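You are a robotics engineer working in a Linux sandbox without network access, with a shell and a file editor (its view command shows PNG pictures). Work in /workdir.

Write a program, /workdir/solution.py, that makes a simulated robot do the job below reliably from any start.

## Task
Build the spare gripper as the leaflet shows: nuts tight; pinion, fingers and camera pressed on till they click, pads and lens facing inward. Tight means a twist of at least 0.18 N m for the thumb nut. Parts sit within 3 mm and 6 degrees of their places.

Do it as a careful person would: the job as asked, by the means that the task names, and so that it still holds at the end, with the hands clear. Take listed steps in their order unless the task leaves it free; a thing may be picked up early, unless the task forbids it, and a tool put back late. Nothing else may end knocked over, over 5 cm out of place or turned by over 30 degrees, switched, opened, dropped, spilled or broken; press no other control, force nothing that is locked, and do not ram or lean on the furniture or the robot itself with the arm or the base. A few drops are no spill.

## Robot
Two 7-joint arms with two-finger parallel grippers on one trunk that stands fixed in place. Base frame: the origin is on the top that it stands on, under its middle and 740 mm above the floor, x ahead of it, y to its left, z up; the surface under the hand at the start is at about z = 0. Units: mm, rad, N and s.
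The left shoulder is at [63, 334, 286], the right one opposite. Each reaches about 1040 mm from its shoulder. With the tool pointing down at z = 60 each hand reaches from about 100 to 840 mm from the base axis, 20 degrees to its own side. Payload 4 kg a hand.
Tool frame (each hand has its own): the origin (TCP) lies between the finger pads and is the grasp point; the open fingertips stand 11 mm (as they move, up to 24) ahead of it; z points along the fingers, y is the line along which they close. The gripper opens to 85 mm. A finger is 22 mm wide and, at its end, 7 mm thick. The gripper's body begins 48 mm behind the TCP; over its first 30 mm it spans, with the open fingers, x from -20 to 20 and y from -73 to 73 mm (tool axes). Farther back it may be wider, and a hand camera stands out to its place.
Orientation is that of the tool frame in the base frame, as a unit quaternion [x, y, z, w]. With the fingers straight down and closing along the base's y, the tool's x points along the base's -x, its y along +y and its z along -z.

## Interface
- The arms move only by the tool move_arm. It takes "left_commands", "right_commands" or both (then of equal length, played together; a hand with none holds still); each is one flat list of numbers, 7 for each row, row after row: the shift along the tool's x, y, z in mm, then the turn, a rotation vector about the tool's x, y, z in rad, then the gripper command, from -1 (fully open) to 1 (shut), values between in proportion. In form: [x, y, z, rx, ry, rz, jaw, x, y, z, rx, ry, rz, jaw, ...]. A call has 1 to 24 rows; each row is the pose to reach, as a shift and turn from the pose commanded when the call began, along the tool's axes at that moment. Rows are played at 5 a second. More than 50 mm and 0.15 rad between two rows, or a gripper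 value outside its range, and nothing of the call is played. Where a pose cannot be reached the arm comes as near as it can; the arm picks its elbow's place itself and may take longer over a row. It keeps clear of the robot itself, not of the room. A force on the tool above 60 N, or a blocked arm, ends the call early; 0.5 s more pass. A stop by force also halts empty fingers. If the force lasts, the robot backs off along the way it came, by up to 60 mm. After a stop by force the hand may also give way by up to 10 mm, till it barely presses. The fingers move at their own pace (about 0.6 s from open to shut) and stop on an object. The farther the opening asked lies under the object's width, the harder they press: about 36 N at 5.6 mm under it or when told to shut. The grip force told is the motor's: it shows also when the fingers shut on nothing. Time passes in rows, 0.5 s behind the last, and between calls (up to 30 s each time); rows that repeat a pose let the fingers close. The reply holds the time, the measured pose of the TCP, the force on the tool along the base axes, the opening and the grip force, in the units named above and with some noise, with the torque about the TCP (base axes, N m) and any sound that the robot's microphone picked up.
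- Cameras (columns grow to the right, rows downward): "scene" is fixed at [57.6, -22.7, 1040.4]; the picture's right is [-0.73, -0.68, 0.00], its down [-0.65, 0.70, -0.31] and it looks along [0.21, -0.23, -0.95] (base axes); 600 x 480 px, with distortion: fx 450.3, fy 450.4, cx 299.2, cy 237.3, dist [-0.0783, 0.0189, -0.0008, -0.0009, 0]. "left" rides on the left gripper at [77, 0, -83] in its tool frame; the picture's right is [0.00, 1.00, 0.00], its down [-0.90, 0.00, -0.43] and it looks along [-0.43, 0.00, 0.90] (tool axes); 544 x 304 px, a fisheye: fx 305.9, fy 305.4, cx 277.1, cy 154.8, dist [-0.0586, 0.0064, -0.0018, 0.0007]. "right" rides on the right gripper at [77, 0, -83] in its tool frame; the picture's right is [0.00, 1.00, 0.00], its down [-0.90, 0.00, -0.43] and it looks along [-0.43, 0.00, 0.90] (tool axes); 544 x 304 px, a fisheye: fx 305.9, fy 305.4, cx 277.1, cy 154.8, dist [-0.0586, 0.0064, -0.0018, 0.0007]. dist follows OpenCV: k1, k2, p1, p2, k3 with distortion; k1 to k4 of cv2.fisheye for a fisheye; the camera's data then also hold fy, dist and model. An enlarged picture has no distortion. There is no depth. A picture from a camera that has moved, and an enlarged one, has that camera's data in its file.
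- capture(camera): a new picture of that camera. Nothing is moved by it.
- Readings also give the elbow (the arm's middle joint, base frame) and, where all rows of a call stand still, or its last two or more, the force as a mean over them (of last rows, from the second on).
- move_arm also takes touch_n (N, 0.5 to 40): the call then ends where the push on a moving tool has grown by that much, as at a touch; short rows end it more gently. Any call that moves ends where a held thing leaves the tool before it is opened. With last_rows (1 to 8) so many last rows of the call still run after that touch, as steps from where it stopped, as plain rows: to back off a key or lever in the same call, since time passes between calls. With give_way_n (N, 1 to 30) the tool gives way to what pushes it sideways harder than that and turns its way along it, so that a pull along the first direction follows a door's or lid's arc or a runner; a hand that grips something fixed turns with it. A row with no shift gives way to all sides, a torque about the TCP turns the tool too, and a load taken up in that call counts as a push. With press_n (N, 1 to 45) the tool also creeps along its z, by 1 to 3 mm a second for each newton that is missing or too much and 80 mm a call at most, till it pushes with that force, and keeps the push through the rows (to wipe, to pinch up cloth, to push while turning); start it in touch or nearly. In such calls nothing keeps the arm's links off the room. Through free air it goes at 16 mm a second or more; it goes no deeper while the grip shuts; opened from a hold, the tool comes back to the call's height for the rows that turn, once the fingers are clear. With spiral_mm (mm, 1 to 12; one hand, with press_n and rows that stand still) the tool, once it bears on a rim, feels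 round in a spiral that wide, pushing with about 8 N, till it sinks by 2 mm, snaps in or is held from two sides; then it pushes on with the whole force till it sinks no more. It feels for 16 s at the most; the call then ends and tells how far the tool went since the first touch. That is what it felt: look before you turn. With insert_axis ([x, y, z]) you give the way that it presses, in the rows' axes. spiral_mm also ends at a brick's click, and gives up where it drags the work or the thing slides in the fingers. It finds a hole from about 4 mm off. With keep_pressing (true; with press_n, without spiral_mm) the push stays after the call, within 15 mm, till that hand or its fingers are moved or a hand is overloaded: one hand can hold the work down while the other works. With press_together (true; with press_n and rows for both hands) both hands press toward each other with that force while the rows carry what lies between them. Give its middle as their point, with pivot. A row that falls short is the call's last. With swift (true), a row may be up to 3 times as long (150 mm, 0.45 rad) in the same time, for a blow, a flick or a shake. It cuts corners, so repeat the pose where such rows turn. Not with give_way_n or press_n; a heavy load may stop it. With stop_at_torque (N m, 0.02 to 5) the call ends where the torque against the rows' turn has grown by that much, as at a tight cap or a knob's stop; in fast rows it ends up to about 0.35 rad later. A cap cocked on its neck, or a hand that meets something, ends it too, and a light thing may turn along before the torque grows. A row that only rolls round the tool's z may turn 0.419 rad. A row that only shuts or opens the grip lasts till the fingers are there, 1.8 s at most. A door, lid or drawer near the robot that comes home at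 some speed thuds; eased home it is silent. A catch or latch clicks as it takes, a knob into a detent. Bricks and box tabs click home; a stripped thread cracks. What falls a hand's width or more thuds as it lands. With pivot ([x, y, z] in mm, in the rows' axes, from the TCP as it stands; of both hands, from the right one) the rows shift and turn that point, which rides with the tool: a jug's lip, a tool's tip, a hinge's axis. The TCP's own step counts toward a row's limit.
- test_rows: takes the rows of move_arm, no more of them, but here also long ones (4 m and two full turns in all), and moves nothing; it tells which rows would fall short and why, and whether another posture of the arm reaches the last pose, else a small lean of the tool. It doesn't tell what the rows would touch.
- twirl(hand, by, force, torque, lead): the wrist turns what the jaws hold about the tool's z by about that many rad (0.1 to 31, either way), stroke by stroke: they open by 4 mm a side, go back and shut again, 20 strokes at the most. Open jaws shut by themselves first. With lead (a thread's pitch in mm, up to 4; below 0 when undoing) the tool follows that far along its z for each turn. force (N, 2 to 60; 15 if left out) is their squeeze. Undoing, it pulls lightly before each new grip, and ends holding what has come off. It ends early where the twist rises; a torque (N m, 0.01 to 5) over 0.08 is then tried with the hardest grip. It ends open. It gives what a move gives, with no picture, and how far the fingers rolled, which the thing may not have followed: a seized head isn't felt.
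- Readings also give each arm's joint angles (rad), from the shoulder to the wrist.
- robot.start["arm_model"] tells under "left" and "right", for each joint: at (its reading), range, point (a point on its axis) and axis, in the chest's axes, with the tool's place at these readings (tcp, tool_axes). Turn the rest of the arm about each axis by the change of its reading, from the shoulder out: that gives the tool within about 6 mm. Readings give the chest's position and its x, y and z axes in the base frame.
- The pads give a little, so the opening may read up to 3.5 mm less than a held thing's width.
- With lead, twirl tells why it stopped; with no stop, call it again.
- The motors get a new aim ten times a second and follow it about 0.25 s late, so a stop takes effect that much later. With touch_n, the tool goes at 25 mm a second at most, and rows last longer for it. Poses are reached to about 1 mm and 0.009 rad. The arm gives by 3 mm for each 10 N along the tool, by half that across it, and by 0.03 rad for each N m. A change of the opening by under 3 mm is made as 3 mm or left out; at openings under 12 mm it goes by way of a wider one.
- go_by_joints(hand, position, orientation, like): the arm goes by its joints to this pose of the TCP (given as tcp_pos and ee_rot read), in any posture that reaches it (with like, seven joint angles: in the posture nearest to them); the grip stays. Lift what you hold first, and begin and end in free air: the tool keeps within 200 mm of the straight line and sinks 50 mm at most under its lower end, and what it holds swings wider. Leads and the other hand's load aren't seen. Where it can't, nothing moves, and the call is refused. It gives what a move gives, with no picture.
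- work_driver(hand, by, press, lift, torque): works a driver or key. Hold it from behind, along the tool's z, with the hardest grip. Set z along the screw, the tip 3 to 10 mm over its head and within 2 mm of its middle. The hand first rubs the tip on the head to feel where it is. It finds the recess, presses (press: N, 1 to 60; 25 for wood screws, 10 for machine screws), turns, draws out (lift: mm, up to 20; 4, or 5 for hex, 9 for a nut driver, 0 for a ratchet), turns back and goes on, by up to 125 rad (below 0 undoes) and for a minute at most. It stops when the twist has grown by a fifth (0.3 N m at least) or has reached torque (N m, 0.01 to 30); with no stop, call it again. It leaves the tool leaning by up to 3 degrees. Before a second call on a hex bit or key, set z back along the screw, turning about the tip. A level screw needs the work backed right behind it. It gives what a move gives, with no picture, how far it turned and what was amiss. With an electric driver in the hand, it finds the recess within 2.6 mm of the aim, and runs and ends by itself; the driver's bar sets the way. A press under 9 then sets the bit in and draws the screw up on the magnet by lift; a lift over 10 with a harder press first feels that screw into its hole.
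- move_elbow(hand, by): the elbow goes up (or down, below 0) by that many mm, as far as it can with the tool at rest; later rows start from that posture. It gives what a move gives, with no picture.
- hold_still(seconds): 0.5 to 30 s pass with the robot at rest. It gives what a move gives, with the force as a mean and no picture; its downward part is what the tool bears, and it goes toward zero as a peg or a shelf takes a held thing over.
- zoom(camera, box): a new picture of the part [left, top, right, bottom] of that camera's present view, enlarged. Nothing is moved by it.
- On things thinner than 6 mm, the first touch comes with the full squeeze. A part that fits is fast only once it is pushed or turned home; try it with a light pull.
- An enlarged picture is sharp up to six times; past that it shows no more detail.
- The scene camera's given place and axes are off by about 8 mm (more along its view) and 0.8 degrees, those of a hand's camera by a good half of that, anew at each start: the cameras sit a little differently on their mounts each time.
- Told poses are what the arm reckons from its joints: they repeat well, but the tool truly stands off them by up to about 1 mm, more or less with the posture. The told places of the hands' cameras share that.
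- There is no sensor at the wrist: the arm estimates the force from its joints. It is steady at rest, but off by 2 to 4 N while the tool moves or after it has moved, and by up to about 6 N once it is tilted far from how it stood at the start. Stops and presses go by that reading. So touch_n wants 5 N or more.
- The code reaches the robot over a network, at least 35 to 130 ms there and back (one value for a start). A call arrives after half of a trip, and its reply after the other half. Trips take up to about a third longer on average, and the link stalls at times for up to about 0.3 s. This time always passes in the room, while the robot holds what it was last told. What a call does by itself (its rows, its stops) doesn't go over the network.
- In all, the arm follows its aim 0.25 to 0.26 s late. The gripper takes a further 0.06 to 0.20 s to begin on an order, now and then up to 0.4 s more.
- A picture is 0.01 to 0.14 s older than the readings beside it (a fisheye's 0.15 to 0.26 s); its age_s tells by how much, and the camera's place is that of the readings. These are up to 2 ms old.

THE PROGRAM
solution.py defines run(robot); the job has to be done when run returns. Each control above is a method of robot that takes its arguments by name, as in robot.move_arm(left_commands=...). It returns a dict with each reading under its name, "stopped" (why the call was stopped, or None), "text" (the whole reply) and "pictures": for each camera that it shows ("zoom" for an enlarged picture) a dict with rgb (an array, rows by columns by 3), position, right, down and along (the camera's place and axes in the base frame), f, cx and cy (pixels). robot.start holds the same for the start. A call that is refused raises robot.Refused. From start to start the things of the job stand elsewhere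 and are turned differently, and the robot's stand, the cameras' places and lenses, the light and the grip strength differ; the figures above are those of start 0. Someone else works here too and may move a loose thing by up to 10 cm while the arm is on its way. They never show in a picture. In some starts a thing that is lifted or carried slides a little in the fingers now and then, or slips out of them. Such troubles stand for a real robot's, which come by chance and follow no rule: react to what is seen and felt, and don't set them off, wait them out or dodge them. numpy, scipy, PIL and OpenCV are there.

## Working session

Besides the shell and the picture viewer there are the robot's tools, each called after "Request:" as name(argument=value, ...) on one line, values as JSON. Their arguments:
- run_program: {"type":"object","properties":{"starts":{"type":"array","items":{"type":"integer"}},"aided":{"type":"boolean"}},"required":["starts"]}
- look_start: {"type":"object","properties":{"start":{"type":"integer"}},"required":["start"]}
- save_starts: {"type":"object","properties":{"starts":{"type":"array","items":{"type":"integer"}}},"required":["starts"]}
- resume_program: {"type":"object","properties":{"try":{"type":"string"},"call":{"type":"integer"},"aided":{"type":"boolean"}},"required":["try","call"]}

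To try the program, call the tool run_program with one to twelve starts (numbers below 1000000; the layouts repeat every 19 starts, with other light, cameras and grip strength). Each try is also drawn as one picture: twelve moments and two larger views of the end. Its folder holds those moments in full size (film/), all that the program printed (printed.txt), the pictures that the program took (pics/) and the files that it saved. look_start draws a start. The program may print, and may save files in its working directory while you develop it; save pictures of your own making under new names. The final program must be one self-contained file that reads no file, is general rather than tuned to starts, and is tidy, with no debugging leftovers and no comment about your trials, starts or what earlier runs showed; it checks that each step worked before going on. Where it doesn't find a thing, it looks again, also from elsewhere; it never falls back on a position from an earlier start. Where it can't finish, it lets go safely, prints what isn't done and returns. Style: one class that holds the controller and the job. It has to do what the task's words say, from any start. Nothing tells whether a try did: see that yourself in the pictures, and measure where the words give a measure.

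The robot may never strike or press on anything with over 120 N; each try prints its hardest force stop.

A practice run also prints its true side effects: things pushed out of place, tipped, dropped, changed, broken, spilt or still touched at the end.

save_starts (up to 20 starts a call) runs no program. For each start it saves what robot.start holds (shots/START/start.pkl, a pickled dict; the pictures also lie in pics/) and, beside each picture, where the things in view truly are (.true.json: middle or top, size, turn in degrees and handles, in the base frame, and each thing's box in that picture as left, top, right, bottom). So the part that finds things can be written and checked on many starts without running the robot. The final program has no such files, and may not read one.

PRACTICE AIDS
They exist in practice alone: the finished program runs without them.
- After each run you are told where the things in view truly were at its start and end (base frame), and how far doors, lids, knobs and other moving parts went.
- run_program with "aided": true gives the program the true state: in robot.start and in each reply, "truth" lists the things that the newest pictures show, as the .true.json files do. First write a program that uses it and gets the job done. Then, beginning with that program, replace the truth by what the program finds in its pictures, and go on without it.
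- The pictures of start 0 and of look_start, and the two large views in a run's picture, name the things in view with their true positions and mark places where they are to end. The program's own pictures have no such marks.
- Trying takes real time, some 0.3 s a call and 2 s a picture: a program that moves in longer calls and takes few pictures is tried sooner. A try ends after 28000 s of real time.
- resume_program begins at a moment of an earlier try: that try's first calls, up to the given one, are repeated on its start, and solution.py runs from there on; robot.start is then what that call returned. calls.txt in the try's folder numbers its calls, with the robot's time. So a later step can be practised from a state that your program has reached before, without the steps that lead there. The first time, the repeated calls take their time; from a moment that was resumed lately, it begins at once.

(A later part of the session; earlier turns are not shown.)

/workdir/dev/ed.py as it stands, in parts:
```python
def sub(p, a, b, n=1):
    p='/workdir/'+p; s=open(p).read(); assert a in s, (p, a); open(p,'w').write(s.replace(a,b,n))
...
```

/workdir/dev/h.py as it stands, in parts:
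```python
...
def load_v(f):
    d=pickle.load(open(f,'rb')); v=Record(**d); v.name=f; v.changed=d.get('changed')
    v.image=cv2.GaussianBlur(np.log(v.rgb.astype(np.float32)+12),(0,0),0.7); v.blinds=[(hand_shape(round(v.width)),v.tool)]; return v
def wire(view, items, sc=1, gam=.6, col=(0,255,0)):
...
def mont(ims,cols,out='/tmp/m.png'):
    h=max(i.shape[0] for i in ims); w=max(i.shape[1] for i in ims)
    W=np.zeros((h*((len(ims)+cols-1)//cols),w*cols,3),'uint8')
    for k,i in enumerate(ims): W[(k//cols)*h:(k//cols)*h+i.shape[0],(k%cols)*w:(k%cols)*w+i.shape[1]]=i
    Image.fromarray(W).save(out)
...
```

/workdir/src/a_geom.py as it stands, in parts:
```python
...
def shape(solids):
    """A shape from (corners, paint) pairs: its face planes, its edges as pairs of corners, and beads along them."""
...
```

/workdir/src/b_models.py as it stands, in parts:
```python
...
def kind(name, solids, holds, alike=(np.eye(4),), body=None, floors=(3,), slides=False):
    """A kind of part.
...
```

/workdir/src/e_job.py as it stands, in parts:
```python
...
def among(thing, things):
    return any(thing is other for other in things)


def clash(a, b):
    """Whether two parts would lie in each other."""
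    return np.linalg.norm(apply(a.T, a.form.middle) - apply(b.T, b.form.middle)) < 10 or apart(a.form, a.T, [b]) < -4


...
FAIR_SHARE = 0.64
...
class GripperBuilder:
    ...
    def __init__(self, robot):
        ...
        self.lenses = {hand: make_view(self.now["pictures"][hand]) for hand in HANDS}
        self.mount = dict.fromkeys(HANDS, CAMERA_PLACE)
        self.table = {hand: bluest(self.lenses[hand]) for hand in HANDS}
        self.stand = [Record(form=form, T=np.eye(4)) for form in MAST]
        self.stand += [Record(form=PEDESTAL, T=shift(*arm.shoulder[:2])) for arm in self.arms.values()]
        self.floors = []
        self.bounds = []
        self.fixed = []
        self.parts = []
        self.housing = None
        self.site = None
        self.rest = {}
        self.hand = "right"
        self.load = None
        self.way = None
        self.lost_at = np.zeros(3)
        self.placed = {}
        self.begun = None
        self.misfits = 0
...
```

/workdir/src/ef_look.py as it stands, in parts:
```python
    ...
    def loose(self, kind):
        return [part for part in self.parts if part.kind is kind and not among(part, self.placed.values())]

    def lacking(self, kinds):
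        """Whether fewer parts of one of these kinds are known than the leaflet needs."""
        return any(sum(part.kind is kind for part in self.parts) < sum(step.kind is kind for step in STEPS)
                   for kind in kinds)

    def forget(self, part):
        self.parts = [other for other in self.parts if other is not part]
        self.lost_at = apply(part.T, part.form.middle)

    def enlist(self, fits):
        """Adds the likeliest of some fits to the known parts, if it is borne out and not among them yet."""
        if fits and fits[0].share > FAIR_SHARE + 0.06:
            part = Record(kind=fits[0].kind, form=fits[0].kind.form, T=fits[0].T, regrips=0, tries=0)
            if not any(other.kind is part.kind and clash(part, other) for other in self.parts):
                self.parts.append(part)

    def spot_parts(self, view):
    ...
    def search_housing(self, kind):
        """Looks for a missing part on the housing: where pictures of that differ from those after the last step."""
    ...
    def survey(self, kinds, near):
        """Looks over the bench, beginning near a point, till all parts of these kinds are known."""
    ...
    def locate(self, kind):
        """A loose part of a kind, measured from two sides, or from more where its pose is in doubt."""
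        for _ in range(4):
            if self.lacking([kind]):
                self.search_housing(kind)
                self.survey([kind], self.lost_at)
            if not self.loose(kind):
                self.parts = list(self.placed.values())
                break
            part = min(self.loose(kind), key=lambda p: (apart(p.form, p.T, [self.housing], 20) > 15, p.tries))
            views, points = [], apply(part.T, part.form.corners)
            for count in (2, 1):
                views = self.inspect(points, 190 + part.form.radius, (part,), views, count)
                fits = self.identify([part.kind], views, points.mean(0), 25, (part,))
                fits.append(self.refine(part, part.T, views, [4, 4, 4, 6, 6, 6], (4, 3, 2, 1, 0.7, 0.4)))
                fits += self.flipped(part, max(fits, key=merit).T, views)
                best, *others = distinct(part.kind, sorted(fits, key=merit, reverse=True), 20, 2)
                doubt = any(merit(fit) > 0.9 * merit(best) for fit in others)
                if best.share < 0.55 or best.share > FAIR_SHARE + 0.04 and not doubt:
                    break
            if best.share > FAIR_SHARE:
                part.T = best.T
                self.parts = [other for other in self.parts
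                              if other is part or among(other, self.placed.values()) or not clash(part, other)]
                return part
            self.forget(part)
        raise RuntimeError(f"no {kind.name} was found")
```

```bash
cd /workdir; cat dev/build.py dev/x1.py dev/x3.py dev/x4.py; cat dev/devrun.py; cat dev/h.py; cat /tmp/t13.py
```

```text
import sys,glob
s=''.join(open(f).read().rstrip('\n')+('\n\n' if 'e_job' in f or 'ef_' in f  else '\n\n\n') for f in sorted(glob.glob('/workdir/src/*.py')))
for f in sys.argv[1:]: s+='\n'+open('/workdir/dev/'+f).read()
open('/workdir/solution.py','w').write(s.rstrip('\n')+'\n'); compile(s,'solution.py','exec')
def main(robot): Dev(robot).build()
class Dropper(Dev):
    dropped = ()
    def insert(self, step, way):
        if step.name in self.dropped: return super().insert(step, way)
        self.dropped += (step.name,); rng = np.random.default_rng(int(self.now['time'] * 10))
        self.hover(way)
        for _ in range(200):
            to = apply(self.housing.T, [rng.uniform(-85, 85), rng.uniform(-40, 65), 0]); here = self.tool()
            T = shift(*(to - here[:3, 3])[:2], rng.uniform(-30, 20)) @ here
            if all(self.hand_room(P, 60, self.things()) > 5 and apart(self.load.part.form, P @ inverse(self.load.grip), self.things()) > 5 for P in self.line(T, 10)) and self.reachable(self.line(T, 25)): break
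        else: T = here
        self.glide(T); self.set_jaws(self.width() + 14); self.settle(); self.glide(way.hover); self.set_jaws(0)
        self.call('capture', camera='scene')
        ts = [t for t in self.now['truth'] if NAMES.get(t['name']) == step.kind.name]
        builtins.print('DROPPED', step.name, *['%s/%s' % (self.H(t['centre']).round().astype(int), t['tilt']) for t in ts])
        raise RuntimeError('dropped')
def main(robot):
    global ATTEMPTS; ATTEMPTS = 4
    Dropper(robot).build()
def main(robot):
    import glob
    fs = [f for f in glob.glob('/workdir/runs/034_start*/noplan*.pkl') + glob.glob('/workdir/runs/034_start*/trouble*.pkl')]
    def dist(f):
        n = pickle.load(open(f, 'rb'))['now']
        return np.abs(np.array(n['right_joint angles'] + n['left_joint angles']) - (robot.start['right_joint angles'] + robot.start['left_joint angles'])).sum() + abs(n['time'] - robot.start['time']) / 100
    f = min(fs, key=dist); builtins.print(f, dist(f))
    b = restore(robot, f); b.now.update(robot.start); b.floors = [Record(form=form, T=b.floors[0].T) for form in FLOORS]
    b.troubled = False
    step = next(st for st in STEPS if st.name not in b.placed)
    builtins.print(step.name, b.attempt(step.name, b.do, step))
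    b.withdraw()

import time, pickle, os, traceback
np.set_printoptions(precision=2, suppress=True, linewidth=220)
_log = open('log.txt', 'w')
def log(*a):
    _log.write(' '.join(('%.2f' % x) if isinstance(x, float) else str(x) for x in a) + '\n'); _log.flush()
NAMES = {'servo motor':'motor','brass pinion':'pinion','toothed rack':'rack','slotted cover':'cover','thumb nut':'nut','gripper finger':'finger','camera bracket':'bracket','wrist camera':'camera'}
def tw(T): 
    s = twist_of(T); return np.r_[s[:3], np.degrees(s[3:])]
def slim(view): return {k: v for k, v in vars(view).items() if k not in ('image', 'blinds', 'mask')}
def draw(view, items, name, blinds=()):
    pickle.dump(dict(slim(view), fit=items[0][1] if items else None), open(name + '.v', 'wb'))
    im = (255 * (view.rgb / 255.) ** .7).astype('uint8')
    for form, T in items:
        m = outline(form, T, view, blinds, spacing=4)
        if not len(m.points): continue
        f = find_edges(view, m, T, 4); miss, tr = match(f, np.zeros(len(m.points)), 2.0)
        for p, t in zip(f.pixels, tr):
            q = np.round(p).astype(int); im[q[1], q[0]:q[0] + 2] = (0, 255, 0) if t > .35 else (255, 0, 0)
    cv2.imwrite(name + '.jpg', im[..., ::-1])
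SKIP = ('time:', 'left_', 'right_', 'chest ', 'left joints allow', 'right joints allow')
import builtins, sys
B = None
def print(*a, **k):
    if B is None: return builtins.print(*a, **k)
    text = ' '.join(map(str, a)); log('TROUBLE', text); builtins.print('#%d' % B.n, text)
    if sys.exc_info()[0] not in (None, RuntimeError): log(traceback.format_exc()); builtins.print('NOT A RUNTIME ERROR')
    if ': ' in text: B.save('trouble%d' % B.n)
class Dev(GripperBuilder):
    n = 0; pic = 0; quiet = False; last = None
    def H(self, P): return apply(inverse(self.housing.T), P) if self.housing else P
    def vs_truth(self, kind, T):
        ts = [t for t in self.now.get('truth') or [] if NAMES.get(t['name']) == kind.name]; c = apply(T, kind.form.middle)
        if not ts: return ''
        t = min(ts, key=lambda t: np.linalg.norm(t['centre'] - c)); return 'TRUE %s tilt %s' % ((t['centre'] - c).round(1), t['tilt'])
    def call(self, control, **a):
        self.n += 1
        try: r = super().call(control, **a)
        except RuntimeError as e: log('  #%d' % self.n, e); raise
        h = a.get('hand', self.hand)
        if r.get('truth') and self.housing:
            for t in r['truth']:
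                if t['name'] == 'gripper housing': self.true_housing = t
        extra = ' | '.join(l for l in r['text'].split('\n') if l.strip() and not l.startswith(SKIP))
        opts = {k: v for k, v in a.items() if not k.endswith('commands') and k not in ('hand', 'position', 'orientation', 'like', 'camera', 'box', 'insert_axis', 'pivot')}
        if control not in ('zoom', 'capture'):
            Tl = self.tool(h)
            log('  #%d' % self.n, self.now['time'], control[:5], h[0], opts or '', self.H(Tl[:3, 3]), 'lean %.0f' % lean(Tl), 'F', self.now[h + '_force'], 'M', self.now[h + '_wrist_torque'], 'w', self.now[h + '_width'], 'g', self.now[h + '_gripper_force'], np.round(self.joints(h), 2) if control in ('go_by_joints',) else '', extra.replace('the force on the tool changed by as much as was asked; the commanded pose now lies on the row\'s line, as far along as the tool got', 'TOUCH')[:400])
        if control == 'go_by_joints':
            Q = np.array([a['like'], self.joints(h)]); d = np.linalg.norm(np.subtract(*ball_centres(self.arms[h], Q)), axis=1).max()
            if d > 20: log('DEV %.0f' % d, np.round(a['like'], 2), elbow_turn(self.arms[h], Q), 'room %.0f %.0f' % tuple(self.room(h, Q, self.things())))
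        if r.get('stopped') and 'as much as was asked' not in r['stopped'] and 'stop_at_torque' not in a: log('STOPPED', self.n, control, r['stopped'][:150])
        return r
    def allblinds(self, thing): return self.blinds(thing) + ([(self.load.part.form, self.tool() @ inverse(self.load.grip))] if self.load else [])
    def refine(self, thing, T0, views, slack, schedule):
        fit = super().refine(thing, T0, views, slack, schedule)
        nm = thing.kind.name if hasattr(thing, 'kind') else 'housing'; self.last = views
        if not self.quiet or nm == 'housing':
            self.pic += 1; log('fit', self.pic, nm, 'share', fit.share, 'len %.0f' % fit.length, 'change', tw(inverse(T0) @ fit.T))
            for i, v in enumerate(views): draw(v, [(thing.kind.look if hasattr(thing, 'kind') else thing.form, fit.T)], 'f%03d_%d_%s' % (self.pic, i, nm), self.allblinds(thing))
        return fit
    def identify(self, kinds, views, near, spread, without=(), floors=()):
        t = time.process_time(); F = super().identify(kinds, views, near, spread, without, floors); self.pic += 1
        log('ident', self.pic, self.H(near).round(), [k.name for k in kinds], *['%s %.2f/%.0f' % (f.kind.name, f.share, merit(f)) for f in F[:3]], self.vs_truth(F[0].kind, F[0].T) if F else '', 'cpu', time.process_time() - t)
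        for i, v in enumerate(views): draw(v, [(f.kind.look, f.T) for f in F[:1]], 'f%03d_%d_ident' % (self.pic, i), self.blinds(*without))
        return F
    def spot_parts(self, view):
        self.pic += 1; n = self.pic; r = super().spot_parts(view); draw(view, [(p.kind.look, p.T) for p in self.parts], 'f%03d_wide' % n)
        log('survey', n, len(self.parts), 'parts'); return r
    def search_housing(self, kind):
        log('SEARCH', kind.name); self.save('search%d' % self.n); super().search_housing(kind); log('SEARCHED', 'lacking' if self.lacking([kind]) else 'found')
    def lay_flat(self, view, without=()):
        if view.changed is not None and not hasattr(view, 'no'):
            self.pic += 1; view.no = self.pic; log('changed', self.pic); pickle.dump({k: v for k, v in vars(view).items() if k != 'image'}, open('f%03d_changed.v' % self.pic, 'wb'))
        return super().lay_flat(view, without)
    def locate(self, kind):
        p = super().locate(kind); log('LOCATED', p.kind.name, self.H(apply(p.T, p.form.middle)), 'tilt %.0f' % angle(p.T[:3, 2], Z), self.vs_truth(p.kind, p.T)); return p
    def calibrate(self, hand):
        global B; B = self
        super().calibrate(hand); log('calib', tw(inverse(CAMERA_PLACE) @ self.mount[hand]))
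    def route(self, hand, goal):
        self.goal_q = goal; t = time.process_time(); r = super().route(hand, goal)
        if time.process_time() - t > 3: log('route', len(r), 'cpu', time.process_time() - t)
        return r
    def swing(self, hand, goal, T=None):
        try: super().swing(hand, goal, T)
        except RuntimeError: log('SWING', hand, self.joints(hand).tolist(), goal.round(3).tolist(), self.joints(OTHER[hand]).tolist()); raise
    def plan(self, part, target):
        t = time.process_time(); p = super().plan(part, target)
        if not p: self.save('noplan%d' % self.n); return p
        log('plan', p.cost, p.take.hand, 'leans', lean(p.take.T), lean(p.put.T), 'w', p.grip.width, 'gc', p.grip.cost, 'hov %.0f' % gap(p.take.T, p.take.hover)[0], 'to', self.H(p.target[:3, 3]), 'cpu', time.process_time() - t); return p
    def shove(self, part):
        log('SHOVE', part.kind.name, self.H(apply(part.T, part.form.middle))); r = super().shove(part); log('SHOVED', r, self.H(apply(part.T, part.form.middle))); builtins.print('#%d shove' % self.n, part.kind.name, r); return r
    def plan_strokes(self, *a):
        t = time.process_time(); r = super().plan_strokes(*a); log('strokes', r[0].hand, lean(r[0].T), r[1], 'cpu', time.process_time() - t); return r
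    def check(self, part, step):
        self.quiet = True
        try: off = super().check(part, step)
        finally: self.quiet = False
        self.pic += 1; V = self.last; log('CHECK', self.pic, step.name, off, 'tilt %.1f' % angle(part.T[:3, 2], Z), 'share', fit_pose(part.kind.look, part.T, V, [.1] * 6, (.5,), self.blinds(part)).share, 'clicked', self.clicked, self.vs_truth(part.kind, part.T))
        for i, v in enumerate(V): draw(v, [(part.kind.look, part.T)], 'f%03d_%d_check' % (self.pic, i), self.blinds(part))
        return off
    def withdraw(self):
        if self.now.get('truth') and self.housing and not getattr(self, 'told', 0):
            self.told = 1; nominal = {}; out = []
            th = getattr(self, 'true_housing', None); Hs = self.site.copy()
            if th: Hs[:2, 3] = (np.array(th['centre']) - Hs[:3, :3] @ HOUSING.middle)[:2]
            for st in STEPS:
                nominal[st.name] = (nominal[st.on] if st.on else Hs) @ st.seat
                c = apply(nominal[st.name], st.kind.form.middle)
                ts = [t for t in self.now['truth'] if NAMES.get(t['name']) == st.kind.name]
                if ts:
                    t = min(ts, key=lambda t: np.linalg.norm(t['centre'] - c)); out.append('%s %s/%s' % (st.name.replace('first ', '1').replace('second ', '2'), ((t['centre'] - c) @ Hs[:3, :3]).round(1), t['tilt']))
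            log('FINAL', *out)
        super().withdraw()
    def lower(self, goal, entry):
        self.goal = goal; super().lower(goal, entry); self.left()
    def press(self, *a, **k): super().press(*a, **k); self.left()
    def left(b): log('left', b.H(b.tool()[:3, 3]) - b.H(b.goal[:3, 3]))
    def shoot(self, *a):
        self.last_view = super().shoot(*a); return self.last_view
    def measure_load(self):
        g = self.load.grip; ok = super().measure_load(); view = self.last_view; self.pic += 1; part = self.load.part
        T = view.tool @ inverse(self.load.grip); c = shift(z=tip(view.width) - 8)
        log('load', self.pic, ok, 'share', fit_pose(part.kind.look, T, [view], [.02] * 6, (.2,)).share, tw(inverse(c) @ inverse(self.load.grip) @ g @ c), self.vs_truth(part.kind, T))
        draw(view, [(part.kind.look, T)], 'f%03d_load_%s' % (self.pic, part.kind.name))
        return ok
    def attempt(self, name, action, *a):
        log('=====', name, self.now['time']); ok = super().attempt(name, action, *a)
        if ok: self.save(name.replace(' ', '_'))
        return ok
    def save(self, name):
        d = {k: v for k, v in vars(self).items() if k not in ('robot', 'now', 'last', 'last_view')}
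        d['now'] = {k: v for k, v in self.now.items() if k not in ('pictures', 'truth')}
        pickle.dump(d, open(name + '.pkl', 'wb')); log('SAVED', name, 'call', self.n)
def restore(robot, path):
    global B
    b = Dev.__new__(Dev); B = b if robot else None; vars(b).update(pickle.load(open(path, 'rb'))); b.robot = robot
    for p in b.parts: p.kind = KINDS[p.kind.name]; p.form = p.kind.form
    for t in b.fixed:
        if np.array_equal(t.form.corners, RAILS.corners): t.form = RAILS
    return b

def run(robot):
    t0 = time.time()
    try: main(robot)
    except Exception: log(traceback.format_exc()); print(traceback.format_exc()[-600:])
    log('real', time.time() - t0, time.process_time())
# offline harness: python -i dev/h.py or exec
import os, sys, subprocess, glob, json
os.chdir('/tmp')
_s=''.join(open(f).read().rstrip('\n')+('\n\n' if 'e_job' in f or 'ef_' in f  else '\n\n\n') for f in sorted(glob.glob('/workdir/src/*.py')))
open('/tmp/_all.py','w').write(_s+open('/workdir/dev/devrun.py').read())
exec(compile(open('/tmp/_all.py').read(),'/tmp/_all.py','exec'))
from PIL import Image
def fresh(b):
    b.stand = [Record(form=form, T=np.eye(4)) for form in MAST] + [Record(form=PEDESTAL, T=shift(*arm.shoulder[:2])) for arm in b.arms.values()]
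    lf=[t for t in b.fixed if t.form.high[2]==272 and t.form.low[0]>-300]; H=b.housing
    frame=b.fixed[1].T
    b.fixed=[H]+[Record(form=form, T=frame) for form in FITTINGS + [RAILS]]+lf
    b.floors=[Record(form=form, T=frame) for form in FLOORS]; b.way=getattr(b,'way',None)
    b.bounds=[Record(form=form, T=frame) for form in WALLS]+[t for t in b.bounds if t.form.high[2]==270]
    return b
def get(run, name=None):
    d='/workdir/runs/'+run
    if name is None: name=max(glob.glob(d+'/trouble*.pkl'), key=lambda f:int(f.split('trouble')[1][:-4]))
    else: name=d+'/'+name+'.pkl'
    b=GripperBuilder.__new__(GripperBuilder); vars(b).update(vars(restore(None,name))); return fresh(b)
def load_v(f):
    d=pickle.load(open(f,'rb')); v=Record(**d); v.name=f; v.changed=d.get('changed')
    v.image=cv2.GaussianBlur(np.log(v.rgb.astype(np.float32)+12),(0,0),0.7); v.blinds=[(hand_shape(round(v.width)),v.tool)]; return v
def wire(view, items, sc=1, gam=.6, col=(0,255,0)):
    im=(255*(view.rgb/255.)**gam).astype('uint8')
    if sc!=1: im=cv2.resize(im,None,fx=sc,fy=sc,interpolation=cv2.INTER_CUBIC)
    for form,T in items:
        m=outline(form,T,view,spacing=3)
        if len(m.points):
            for p in project(view,apply(T,m.points)):
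                q=np.round((p+.5)*sc-.5).astype(int); im[q[1],q[0]]=col
    return im
def mont(ims,cols,out='/tmp/m.png'):
    h=max(i.shape[0] for i in ims); w=max(i.shape[1] for i in ims)
    W=np.zeros((h*((len(ims)+cols-1)//cols),w*cols,3),'uint8')
    for k,i in enumerate(ims): W[(k//cols)*h:(k//cols)*h+i.shape[0],(k%cols)*w:(k%cols)*w+i.shape[1]]=i
    Image.fromarray(W).save(out)
def topmap(b, centre=(0,0), half=480, px=480, extra=()):
    sc=px/2/half; im=np.full((px,px,3),255,'uint8'); Hi=inverse(b.site)
    def P(p): q=apply(Hi,p); return np.c_[(q[:,0]-centre[0])*sc+px/2,(centre[1]-q[:,1])*sc+px/2].astype(np.int32)
    for grp,col in ((b.floors,(200,200,200)),(b.bounds,(150,150,150)),(b.fixed,(0,0,0)),(b.stand[:2]+b.stand[3:],(255,0,0)),(b.parts,(0,0,255)),(extra,(0,160,0))):
        for t in grp:
            for c,_ in t.form.solids: cv2.polylines(im,[cv2.convexHull(P(apply(t.T,c)))],True,col,1)
            if hasattr(t,'kind'): cv2.putText(im,t.kind.name[:3],tuple(int(v) for v in P(t.T[None,:3,3])[0]),0,.35,(0,90,200),1)
    return im
exec(open('/workdir/dev/h.py').read())
import re
from multiprocessing import Pool
print=builtins.print
d='/workdir/runs/034_start120/'
L=[l for l in open(d+'log.txt') if l.startswith('ident')]
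C=[]
for l in L:
    m=re.match(r'ident (\d+) \[(.*?)\] (\[.*?\])',l); near=np.array([float(x) for x in m[2].split()])
    if int(m[1])>70 and 'cover' in m[3] and np.linalg.norm(near[:2]-(95,65))<55 and len(glob.glob(d+'f%03d_*ident.v'%int(m[1])))==1: C.append((int(m[1]),near))
def job(a):
    n,near=a
    b=get('034_start120','trouble396'); v=load_v(d+'f%03d_0_ident.v'%n); t=time.process_time()
    F=b.identify([COVER],[v],apply(b.housing.T,near),50)
    s='%d %s %.1fs '%(n,near,time.process_time()-t)+' | '.join('%.2f/%.0f %s %.0f'%(f.share,merit(f),apply(inverse(b.housing.T)@f.T,COVER.form.middle).round(),angle(f.T[:3,2],Z)) for f in F[:2])
    return s,wire(v,[(COVER.look,f.T) for f in F[:1]],sc=240/v.size[0])
if __name__=='__main__':
    with Pool(2) as p: R=p.map(job,C[:24])
    for s,_ in R: print(s)
    mont([r[1] for r in R],6)
```

```bash
cd /workdir; grep -n -E "SEARCH|changed|ident|TROUBLE|LOCATED|plan " runs/042_start0/log.txt | sed -n 14,60p | cut -c1-200; echo; grep -n -E "SEARCH|changed|ident|TROUBLE|LOCATED|plan " runs/042_start2/log.txt | sed -n 14,60p | cut -c1-200; cat dev/ed.py; cat dev/s_drop.py
```

```text
61:LOCATED motor [-15.03 -99.54  25.64] tilt 16 TRUE [ 0.7  0.1 -0.3] tilt 16
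62:plan 1.86 left leans 15.60 0.06 w 30 gc 0.25 hov 245 to [ 0.  0. 24.] cpu 0.70
71:TROUBLE motor: the motor is not where it was
76:SEARCH motor
86:changed 22
87:changed 23
88:ident 24 [  46. -160.    3.] ['motor'] motor 0.96/260 motor 0.80/173 TRUE [-0.3 -0.4 -1.8] tilt 0 cpu 0.78
89:SEARCHED found
94:ident 25 [  38. -162.   35.] ['motor'] motor 0.92/319 motor 0.72/147 TRUE [ 0.2 -0.8 -0.8] tilt 0 cpu 1.01
98:LOCATED motor [  37.97 -162.12   23.17] tilt 0 TRUE [ 0.2 -0.8 -0.8] tilt 0
99:plan 2.93 left leans 7.46 7.48 w 30 gc 0.00 hov 72 to [ 0.  0. 24.] cpu 1.31
123:TROUBLE motor: dropped
127:SEARCH motor
137:changed 31
138:changed 32
139:ident 33 [ 9. -1. 24.] ['motor'] motor 0.46/-37 motor 0.43/-47 TRUE [-0.1 -4.  -0.5] tilt 67 cpu 1.01
140:ident 34 [-23.  -4.  33.] ['motor'] motor 0.41/-54 motor 0.43/-56 TRUE [-4.7 -5.8  9.2] tilt 67 cpu 1.00
141:ident 35 [-4. 38. 18.] ['motor'] motor 0.46/-24 motor 0.45/-38 TRUE [-10.3 -11.7   2.8] tilt 67 cpu 0.99
142:SEARCHED lacking
151:ident 39 [348. -18.  15.] ['motor', 'cover', 'nut', 'camera'] nut 0.31/-15 nut 0.12/-30 cover -0.11/-40 TRUE [-143.1  359.6   -2.9] tilt 0 cpu 1.33
155:ident 41 [-47. 163.  15.] ['motor', 'cover', 'nut', 'camera'] cover -1.21/-0 cover -1.21/-0 nut 0.44/-4 TRUE [  64.3 -187.8   18.7] tilt 0 cpu 1.48
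167:ident 45 [-13. 526.  15.] ['motor', 'cover', 'nut', 'camera'] cover -1.21/-0 cover -1.21/-0 nut 0.21/-24 TRUE [-386.9 -281.1    3.6] tilt 0 cpu 2.09
172:ident 47 [-295.  540.   15.] ['motor', 'rack', 'cover', 'nut', 'camera'] cover 0.54/11 cover 0.51/3 rack -1.21/-0 TRUE [-440.6 -502.2    0.5] tilt 0 cpu 2.05
180:ident 50 [ 191. -115.   15.] ['motor', 'cover', 'nut'] motor -1.17/-0 motor -0.56/-0 nut 0.21/-14 TRUE [135.3 152.9  37. ] tilt 67 cpu 1.25
205:ident 56 [ 210. -141.   15.] ['motor', 'cover', 'nut', 'camera'] nut 0.10/-30 nut 0.14/-31 camera 0.08/-38 TRUE [-16.8 239.7  -8.8] tilt 0 cpu 1.75
235:ident 64 [-134.  473.   15.] ['motor', 'cover', 'nut'] motor -1.21/-0 motor -1.19/-0 cover -1.21/-0 TRUE [-444.8 -170.8   36.9] tilt 67 cpu 1.00
236:ident 65 [-112.  471.   15.] ['motor', 'cover', 'nut', 'camera'] motor -1.21/-0 motor -1.20/-0 cover -1.21/-0 TRUE [-441.4 -145.5   38.9] tilt 67 cpu 1.03
244:ident 68 [152. 456.  15.] ['motor', 'cover'] motor 0.48/-2 cover 0.47/-3 cover 0.47/-3 TRUE [-475.4  139.3   32.3] tilt 67 cpu 1.21
254:TROUBLE motor: no motor was found
258:SEARCH motor
268:changed 71
269:changed 72
270:ident 73 [ 9. -1. 24.] ['motor'] motor 0.45/-31 motor 0.42/-50 TRUE [ -2.1 -10.5   7. ] tilt 67 cpu 0.89
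271:ident 74 [-23.  -4.  32.] ['motor'] motor 0.44/-34 motor 0.45/-45 TRUE [-5.4 -7.1 12. ] tilt 67 cpu 0.92
272:ident 75 [-4. 38. 18.] ['motor'] motor 0.45/-39 motor 0.44/-41 TRUE [-5.2 -4.1 -2.5] tilt 67 cpu 0.89
273:SEARCHED lacking
276:ident 77 [147. 105.  15.] ['motor', 'cover'] cover 0.93/249 cover 0.82/130 cover 0.66/83 TRUE [-0.5 -0.8  1.6] tilt 0 cpu 1.01
277:ident 78 [150.  31.  15.] ['finger'] finger 0.96/154 finger 0.66/50 TRUE [-0.4 -0.9 -1.4] tilt 92 cpu 0.43
278:ident 79 [ -33. -168.   15.] ['rack', 'nut'] nut 0.95/63 nut 0.55/11 rack -1.03/-87 TRUE [-0.1 -0.5 -0.3] tilt 0 cpu 0.59
279:ident 80 [-55. 142.  15.] ['motor', 'rack', 'cover', 'nut', 'camera'] rack 0.94/133 rack 0.50/1 cover -1.20/-0 TRUE [ 0.7 -1.2 -1.2] tilt 5 cpu 1.88
283:ident 82 [-252. -136.   15.] ['rack', 'nut'] nut 0.95/52 nut 0.64/24 rack -1.03/-72 TRUE [-0.3  0.1 -2.1] tilt 0 cpu 0.46
284:ident 83 [-228.  142.   15.] ['pinion'] pinion 0.89/105 pinion 0.51/1 TRUE [ 0.1 -1.1  0.3] tilt 20 cpu 0.58
288:ident 85 [ 540. -152.   15.] ['rack', 'nut', 'camera'] nut 0.10/-30 nut -0.13/-47 camera 0.18/-57 TRUE [ 94.7 576.  -12.8] tilt 0 cpu 1.26
289:ident 86 [314. -44.  15.] ['finger'] finger 0.95/161 finger 0.55/19 TRUE [ 0.4 -0.3  0.1] tilt 86 cpu 0.49
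290:ident 87 [219. 199.  15.] ['motor', 'rack', 'cover', 'nut', 'camera'] rack 0.91/163 rack 0.51/3 cover -0.58/-0 TRUE [ 0.3 -1.1 -0.7] tilt 0 cpu 1.95
291:ident 88 [ 92. 190.  15.] ['motor', 'rack', 'cover', 'nut', 'camera'] camera 0.88/88 camera 0.76/59 motor 0.59/13 TRUE [ 0.4 -1.6  0.3] tilt 0 cpu 1.90
292:ident 89 [253.  -6.  15.] ['bracket'] bracket 0.95/75 bracket 0.95/74 bracket 0.59/13 TRUE [ 0.3 -1.  -0.3] tilt 0 cpu 0.66

63:ident 18 [  15. -181.   35.] ['motor'] motor 0.87/284 motor 0.65/99 TRUE [ 0.1 -0.1 -0.5] tilt 0 cpu 1.19
67:LOCATED motor [  15.17 -180.15   23.98] tilt 0 TRUE [ 0.1 -0.1 -0.5] tilt 0
68:plan 2.84 left leans 7.21 7.50 w 44 gc 0.90 hov 72 to [ -80. -180.    0.] cpu 7.26
98:ident 25 [ -79. -180.   36.] ['motor'] motor 0.89/353 motor 0.72/200 TRUE [ 0.2 -0.7 -1.5] tilt 0 cpu 1.19
102:LOCATED motor [ -79.39 -180.46   24.94] tilt 0 TRUE [ 0.2 -0.7 -1.5] tilt 0
103:plan 0.37 left leans 0.09 0.02 w 30 gc 0.00 hov 205 to [-0.  0. 24.] cpu 0.09
124:TROUBLE motor: dropped
128:SEARCH motor
139:changed 31
140:changed 32
141:ident 33 [-10. -16.  30.] ['motor'] motor 0.40/-59 motor 0.37/-78 TRUE [ 1.8  4.  19.9] tilt 46 cpu 0.99
142:ident 34 [12. 44. 18.] ['motor'] motor 0.43/-47 motor 0.40/-51 TRUE [ 1.7  0.9 14.6] tilt 46 cpu 0.98
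143:ident 35 [23. -2. 30.] ['motor'] motor 0.36/-79 motor 0.36/-88 TRUE [-5.3 -2.2 23.9] tilt 46 cpu 1.02
144:ident 36 [ 2. 49. 18.] ['motor'] motor 0.42/-47 motor 0.34/-77 TRUE [-4.1  5.6 21.1] tilt 46 cpu 0.96
145:SEARCHED lacking
151:ident 39 [-374.  235.   15.] ['motor', 'cover'] motor -0.24/-40 motor -0.17/-46 cover -0.33/-112 TRUE [ 127.  -419.4   58.3] tilt 46 cpu 1.11
155:ident 41 [170. 141.  15.] ['motor', 'cover', 'nut', 'camera'] cover -1.19/-0 nut 0.24/-26 nut 0.22/-26 TRUE [-18.6 -99.1 -65.4] tilt 0 cpu 1.78
159:ident 43 [185. 192.  15.] ['motor', 'cover', 'nut', 'camera'] nut 0.42/-6 cover 0.32/-12 nut 0.35/-13 TRUE [-325.8 -104.    -8.6] tilt 0 cpu 2.05
163:ident 45 [204. 165.  15.] ['motor', 'cover', 'nut', 'camera'] nut 0.31/-14 nut 0.11/-19 cover 0.29/-19 TRUE [-327.6  -78.    -9.7] tilt 0 cpu 2.33
177:ident 48 [-294.  529.   15.] ['motor', 'rack', 'cover', 'nut', 'camera'] cover -1.20/-0 cover -1.21/-0 motor 0.31/-19 TRUE [ -63.5 -613.     2.2] tilt 0 cpu 1.99
184:ident 50 [ 17. -76.  15.] ['motor', 'cover', 'camera'] motor 0.41/-22 camera 0.28/-24 camera 0.27/-31 TRUE [30.8 45.9 50.5] tilt 46 cpu 1.84
185:ident 51 [170. 201.  15.] ['motor', 'cover', 'nut', 'camera'] nut 0.32/-11 nut 0.29/-17 camera 0.42/-19 TRUE [-320.1 -120.4   -5.9] tilt 0 cpu 2.21
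191:ident 53 [-34. 528.  15.] ['motor', 'cover', 'camera'] cover 0.57/21 camera 0.71/10 motor 0.65/8 TRUE [-160.8 -466.5  -22.5] tilt 0 cpu 1.15
203:ident 56 [ 45. 546.  15.] ['motor', 'cover', 'camera'] cover -1.21/-0 cover -1.21/-0 cover 0.45/-30 TRUE [ -75.9 -437.    18.1] tilt 0 cpu 1.64
204:ident 57 [ 24. 547.  15.] ['motor', 'cover'] cover 0.42/-46 cover 0.41/-49 motor -0.58/-335 TRUE [-251.9 -427.6    0.8] tilt 0 cpu 1.37
205:ident 58 [ 92. 548.  15.] ['motor', 'cover', 'camera'] cover -1.21/-0 cover -1.21/-0 cover 0.45/-28 TRUE [-172.4 -290.2   19.6] tilt 0 cpu 1.54
214:ident 61 [ 70. -95.  15.] ['motor', 'rack', 'cover', 'nut', 'camera'] motor 0.74/41 motor 0.71/39 camera 0.67/24 TRUE [ 0.2 95.7 49.1] tilt 46 cpu 2.86
221:ident 62 [ 67. -83.  19.] ['motor']  cpu 0.18
225:SEARCH motor
236:changed 66
237:changed 67
238:ident 68 [-10. -16.  30.] ['motor'] motor 0.40/-63 motor 0.40/-65 TRUE [-12.7   4.6  24. ] tilt 46 cpu 0.99
239:ident 69 [12. 45. 18.] ['motor'] motor 0.37/-62 motor 0.38/-81 TRUE [-10.3  -9.3  36.8] tilt 46 cpu 0.94
240:ident 70 [23. -2. 29.] ['motor'] motor 0.44/-44 motor 0.35/-79 TRUE [ 1.9  2.  17.3] tilt 46 cpu 0.91
241:ident 71 [ 2. 51. 18.] ['motor'] motor 0.35/-72 motor 0.25/-99 TRUE [-8.1 -3.8 28.8] tilt 46 cpu 0.87
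242:SEARCHED lacking
248:ident 74 [176. 199.  15.] ['motor', 'cover', 'nut', 'camera'] cover -1.21/-0 nut 0.22/-20 nut 0.18/-25 TRUE [ 28.  -85.4 -79.3] tilt 0 cpu 1.84
255:ident 77 [ 44. -87.  15.] ['motor', 'rack', 'cover', 'nut', 'camera'] motor 0.54/8 camera 0.54/7 motor 0.53/5 TRUE [11.8 64.8 45.9] tilt 46 cpu 2.73
256:ident 78 [ 33. -62.  15.] ['motor', 'cover', 'nut', 'camera'] motor 0.55/10 motor 0.53/8 nut 0.49/-1 TRUE [11.7 63.1 44.7] tilt 46 cpu 2.24
257:ident 79 [-216.  227.   15.] ['motor', 'rack', 'cover', 'nut', 'camera'] rack 0.55/12 cover -1.21/-0 camera 0.49/-1 TRUE [-0.4 -2.4 -5.4] tilt 0 cpu 1.37
261:ident 81 [189. 527.  15.] ['motor', 'cover', 'camera'] camera 0.17/-58 camera 0.17/-59 cover -0.11/-85 TRUE [-252.4 -431.9   -3. ] tilt 0 cpu 1.77
262:ident 82 [203. 148.  15.] ['motor', 'cover', 'nut', 'camera'] nut -0.55/-0 nut 0.25/-8 camera 0.31/-22 TRUE [-309.3  -73.7   -3.1] tilt 0 cpu 1.77
263:ident 83 [201. 185.  15.] ['motor', 'cover', 'nut', 'camera'] cover -0.57/-0 nut 0.01/-14 nut 0.04/-17 TRUE [-93.2 -33.9 -83.3] tilt 0 cpu 1.77
280:ident 87 [-310.  539.   15.] ['motor', 'rack', 'cover', 'nut', 'camera'] camera 0.29/-28 camera 0.26/-40 nut -0.08/-44 TRUE [  65.3 -748.8   -3.5] tilt 0 cpu 2.51
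281:ident 88 [-384.  241.   15.] ['motor', 'cover', 'nut', 'camera'] cover -1.20/-0 nut -1.09/-0 nut -1.09/-0 TRUE [ 406.1 -500.7   10.8] tilt 0 cpu 1.52
287:ident 90 [34. 96. 15.] ['motor', 'rack', 'cover', 'nut', 'camera'] camera 0.72/14 camera 0.59/8 nut 0.55/2 TRUE [ 200.7 -224.1   -3.3] tilt 0 cpu 2.79
295:ident 92 [-402.  247.   15.] ['motor', 'cover'] motor -0.47/-38 motor -0.46/-44 cover -0.08/-146 TRUE [ 125.9 -441.6   46. ] tilt 46 cpu 0.98
def sub(p, a, b, n=1):
    p='/workdir/'+p; s=open(p).read(); assert a in s, (p, a); open(p,'w').write(s.replace(a,b,n))
def cut(p, a, b, new):
    p='/workdir/'+p; s=open(p).read(); i=s.index(a); j=s.index(b,i+1) if b else len(s); open(p,'w').write(s[:i]+new+s[j:])
import re,glob,sys,numpy as np
n=0;runs=0;withdrop=0
for d in sorted(sum([glob.glob('/workdir/runs/%s_*'%a) for a in sys.argv[1:]],[])):
    try: L=open(d+'/log.txt').read().split('\n')
    except: continue
    if not L[0].startswith('===== getting'): continue
    runs+=1; pick=None; last=None; step=None; k=0
    for i,l in enumerate(L):
        if l.startswith('====='): step=' '.join(l.split()[1:-1])
        m=re.match(r'  #(\d+) ([\d.]+) (\w+) (\w) (\{.*?\})? ?\[(.*?)\] lean (\d+).* w ([\d.]+) g ([\d.]+)',l)
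        if m:
            cur=(float(m[2]),np.array([float(x) for x in m[6].split()]),m[3])
            if "'touch_n': 18" in l: pick=last
            last=cur
        if l.startswith('TROUBLE') and re.search('not come up|held thing left|slipped out',l) and pick:
            nxt=next((x for x in L[i:] if x.startswith('LOCATED')),'')
            k+=1; print(d.split('/')[-1],step.ljust(13),'dt %4.1f'%(last[0]-pick[0]),last[2],'at',last[1].round().astype(int),'moved',(last[1]-pick[1]).round().astype(int),'->',re.sub(r' +',' ',nxt[8:].split('TRUE')[0]))
    n+=k; withdrop+=k>0
print(runs,withdrop,n)
```

```bash
cd /workdir; python dev/s_drop.py 030 031 034 041
```

```text
030_start102 motor         dt  2.6 move_ at [ 17 136 105] moved [ 0  0 55] -> motor [ 23.03 131.68 30.29] tilt 0 
030_start106 second finger dt 11.3 go_by at [393 -63 119] moved [ 359 -189   88] -> finger [519.52 54.34 11.71] tilt 89 
030_start98 first rack    dt  3.2 move_ at [ 24 158 121] moved [ 3  5 75] -> rack [-262.18 -213.25 16.78] tilt 0 
030_start98 second nut    dt  5.0 go_by at [-190 -338  152] moved [ -93 -118  126] -> 
030_start99 first nut     dt  3.9 go_by at [-154  232  102] moved [ 0  0 75] -> nut [-293.36 -93.24 9.43] tilt 3 
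031_start108 camera        dt  5.5 go_by at [ 216 -110  124] moved [ 7 29 93] -> camera [ 214.54 -117.34 15.26] tilt 0 
031_start113 first finger  dt  7.0 go_by at [ 15 120 154] moved [ -8 -66  95] -> finger [ 15.16 124.14 41.68] tilt 0 
031_start114 pinion        dt  4.6 go_by at [-196  143  106] moved [35 -6 77] -> pinion [-196.08 195.25 5.84] tilt 1 
031_start114 second finger dt  3.2 move_ at [170  16 109] moved [ 1 -3 76] -> finger [154.77 26.65 16.71] tilt 92 
034_start119 motor         dt  2.7 move_ at [-304   36  106] moved [ 0  0 56] -> motor [-306.97 38.81 27.55] tilt 9 
034_start119 motor         dt  3.1 move_ at [-312   35  125] moved [ 0 -3 78] -> motor [-318.8 -4.56 19.38] tilt 90 
034_start120 pinion        dt  2.8 move_ at [-243   83  102] moved [ 1  1 70] -> pinion [-237.64 93.77 11.57] tilt 0 
034_start120 cover         dt  7.1 go_by at [ 53  10 177] moved [-152  -78  144] -> cover [55.73 49.15 53.92] tilt 48 
034_start123 motor         dt  3.3 move_ at [-179  234  116] moved [ 1  0 75] -> motor [-80.84 205.36 16.76] tilt 91 
034_start123 pinion        dt  1.8 move_ at [-303  -30   50] moved [-4  2 19] -> pinion [-307.42 -43.46 5.78] tilt 0 
034_start128 first rack    dt  7.1 go_by at [-52  54 143] moved [  84 -128  105] -> rack [-277.9 206.16 17.69] tilt 0 
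034_start128 first rack    dt  5.6 go_by at [-254  154  141] moved [ 58 -46 103] -> rack [-40.03 112.29 15.18] tilt 130 
041_start132 first finger  dt  7.7 go_by at [121 169  99] moved [271  95  67] -> finger [ -3.19 128.12 15.58] tilt 95 
041_start134 first nut     dt  1.5 move_ at [  0 180  47] moved [ 0  0 20] -> nut [ -0.92 177.73 9. ] tilt 0 
041_start135 motor         dt  6.2 go_by at [ -65 -175  107] moved [-80   4  74] -> motor [ -49.67 -179.06 24.2 ] tilt 0 
041_start135 first finger  dt  3.1 move_ at [177 172 101] moved [-1  0 75] -> finger [208.73 -60.87 16.06] tilt 92 
041_start137 second nut    dt  5.1 go_by at [-102    0  156] moved [190  94 129] -> 
041_start139 pinion        dt  4.8 go_by at [-149   77  125] moved [93 -4 92] -> pinion [-148.89 27.74 11.38] tilt 0 
041_start139 bracket       dt  6.3 go_by at [ 32  65 158] moved [-208   45   84] -> bracket [49.26 66.25 57.07] tilt 0 
041_start141 pinion        dt  6.0 go_by at [-223   52  148] moved [ 73 111 117] -> pinion [-203.87 56.1 10.68] tilt 0 
041_start141 second rack   dt 20.1 go_by at [242 238 132] moved [231 134  89] -> rack [236.59 171.84 16.92] tilt 0 
48 17 26
```

```bash
cd /workdir; python - <<'E'
exec(open('dev/ed.py').read())
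sub('src/ef_look.py','''        """Adds the likeliest of some fits to the known parts, if it is borne out and not among them yet."""
        if fits and fits[0].share > FAIR_SHARE + 0.06:
            part = Record(kind=fits[0].kind, form=fits[0].kind.form, T=fits[0].T, regrips=0, tries=0)
            if not any(other.kind is part.kind and clash(part, other) for other in self.parts):
                self.parts.append(part)
''','''        """Adds the likeliest of some fits to the known parts, if it is borne out and neither known nor disproved."""
        if fits and fits[0].share > FAIR_SHARE + 0.06:
            part = Record(kind=fits[0].kind, form=fits[0].kind.form, T=fits[0].T, regrips=0, tries=0)
            if not any(other.kind is part.kind and clash(part, other) for other in self.parts + self.phantoms):
                self.parts.append(part)
''')
sub('src/ef_look.py','''        for _ in range(4):
            if self.lacking([kind]):
                self.search_housing(kind)
                self.survey([kind], self.lost_at)
''','''        self.phantoms, known = [], self.loose(kind)
        for _ in range(5):
            if self.lacking([kind]):
                self.search_housing(kind)
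                self.survey([kind], self.lost_at)
''')
sub('src/ef_look.py','''            self.forget(part)
        raise RuntimeError(f"no {kind.name} was found")''','''            lost_at = self.lost_at
            self.forget(part)
            if not among(part, known):
                self.phantoms.append(part)
                self.lost_at = lost_at
        raise RuntimeError(f"no {kind.name} was found")''')
sub('src/e_job.py','''        self.parts = []
        self.housing = None''','''        self.parts = []
        self.phantoms = []
        self.housing = None''')
E
sed -n '/def search_housing/,/def survey/p' src/ef_look.py
```

```text
    def search_housing(self, kind):
        """Looks for a missing part on the housing: where pictures of that differ from those after the last step."""
        built, views = [self.housing, *self.placed.values()], []
        for earlier in built[-1].views:
            self.travel(earlier.hand, earlier.joints[earlier.hand], earlier.tool)
            self.set_jaws(OPEN)
            self.settle()
            views.append(self.shoot(*earlier.framing))
            views[-1].changed = differences(views[-1], earlier, gap(earlier.T, built[-1].T)[0])
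        for view in views:
            for patch in sorted(blobs(self.lay_flat(view), 2), key=lambda patch: -len(patch.points))[:4]:
                if self.lacking([kind]) and among(kind, patch.kinds):
                    near = first_hit(built + self.floors, view.T[:3, 3], patch.points.mean(0))
                    self.enlist(self.identify([kind], views, near, 30, floors=[near[2]]))

    def survey(self, kinds, near):
```

```bash
cd /workdir; export OMP_NUM_THREADS=1 OPENBLAS_NUM_THREADS=1; ls runs/042_start0/*changed* runs/042_start2/*changed* runs/042_start1/*changed* runs/042_start0/search*; cat > /tmp/t20.py <<'E'
exec(open('/workdir/dev/h.py').read())
ims=[]
for run,ns in (('042_start0',(31,32)),('042_start2',(31,32))):
    for n in ns:
        v=load_v('/workdir/runs/%s/f%03d_changed.v'%(run,n))
        im=wire(v,[],sc=400/v.size[0]); ims.append(im)
        m=cv2.resize(v.changed,im.shape[1::-1]); im2=im.copy(); im2[m>.5,0]=255; ims.append(im2)
mont(ims,4)
E
python /tmp/t20.py
```

```text
runs/042_start0/f022_changed.v
runs/042_start0/f023_changed.v
runs/042_start0/f031_changed.v
runs/042_start0/f032_changed.v
runs/042_start0/f071_changed.v
runs/042_start0/f072_changed.v
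runs/042_start0/search117.pkl
runs/042_start0/search239.pkl
runs/042_start0/search75.pkl
runs/042_start1/f025_changed.v
runs/042_start1/f026_changed.v
runs/042_start1/f042_changed.v
runs/042_start1/f043_changed.v
runs/042_start1/f047_changed.v
runs/042_start1/f048_changed.v
runs/042_start1/f052_changed.v
runs/042_start1/f053_changed.v
runs/042_start2/f031_changed.v
runs/042_start2/f032_changed.v
runs/042_start2/f066_changed.v
runs/042_start2/f067_changed.v
runs/042_start2/f121_changed.v
runs/042_start2/f122_changed.v
runs/042_start2/f181_changed.v
runs/042_start2/f182_changed.v
```

View /tmp/m.png

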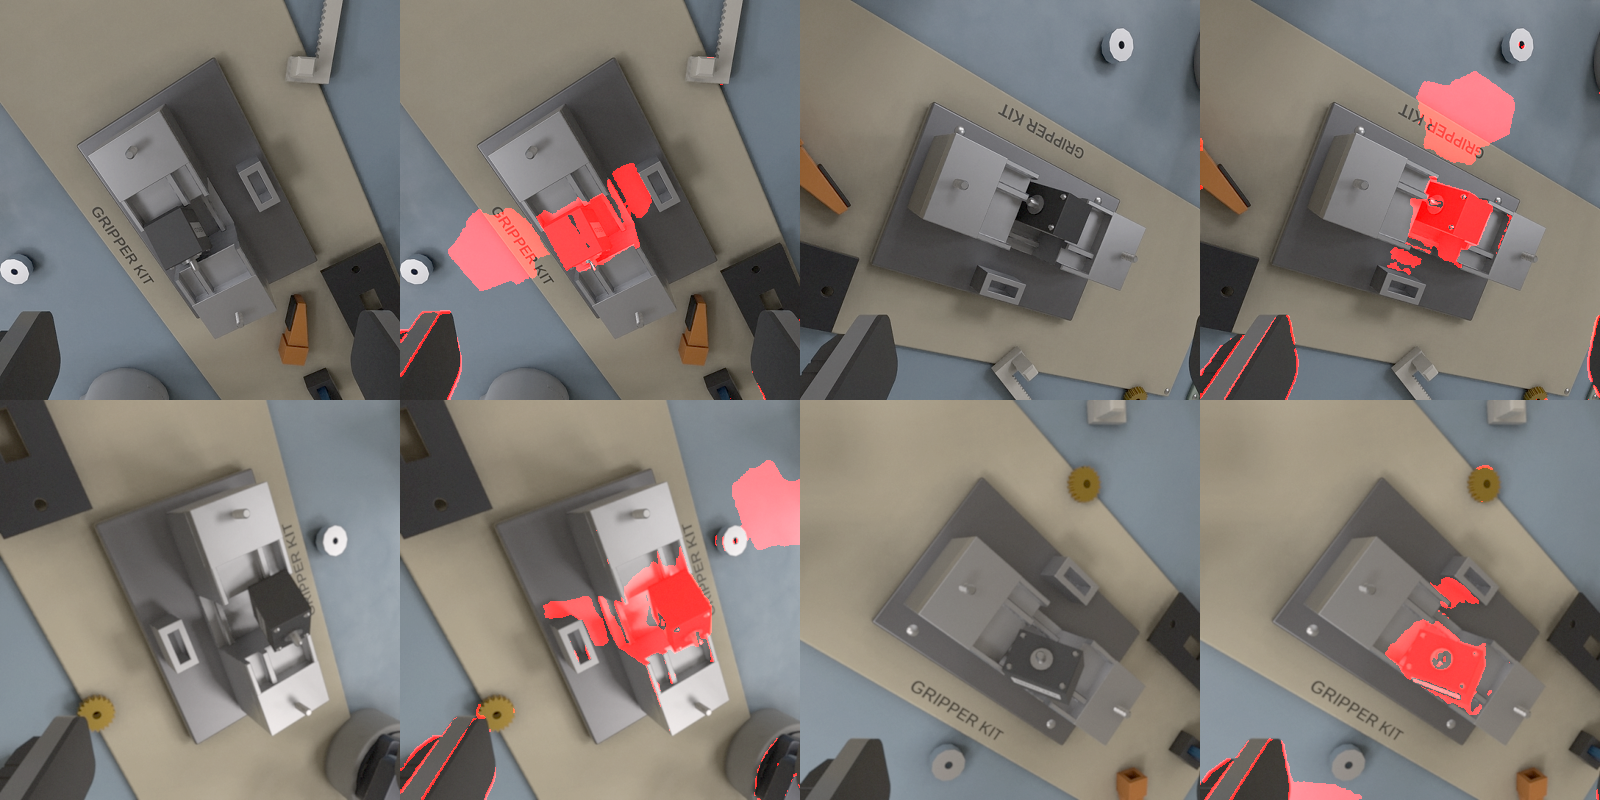

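```bash
cd /workdir; python dev/build.py devrun.py x1.py
```

```text
(no output)
```

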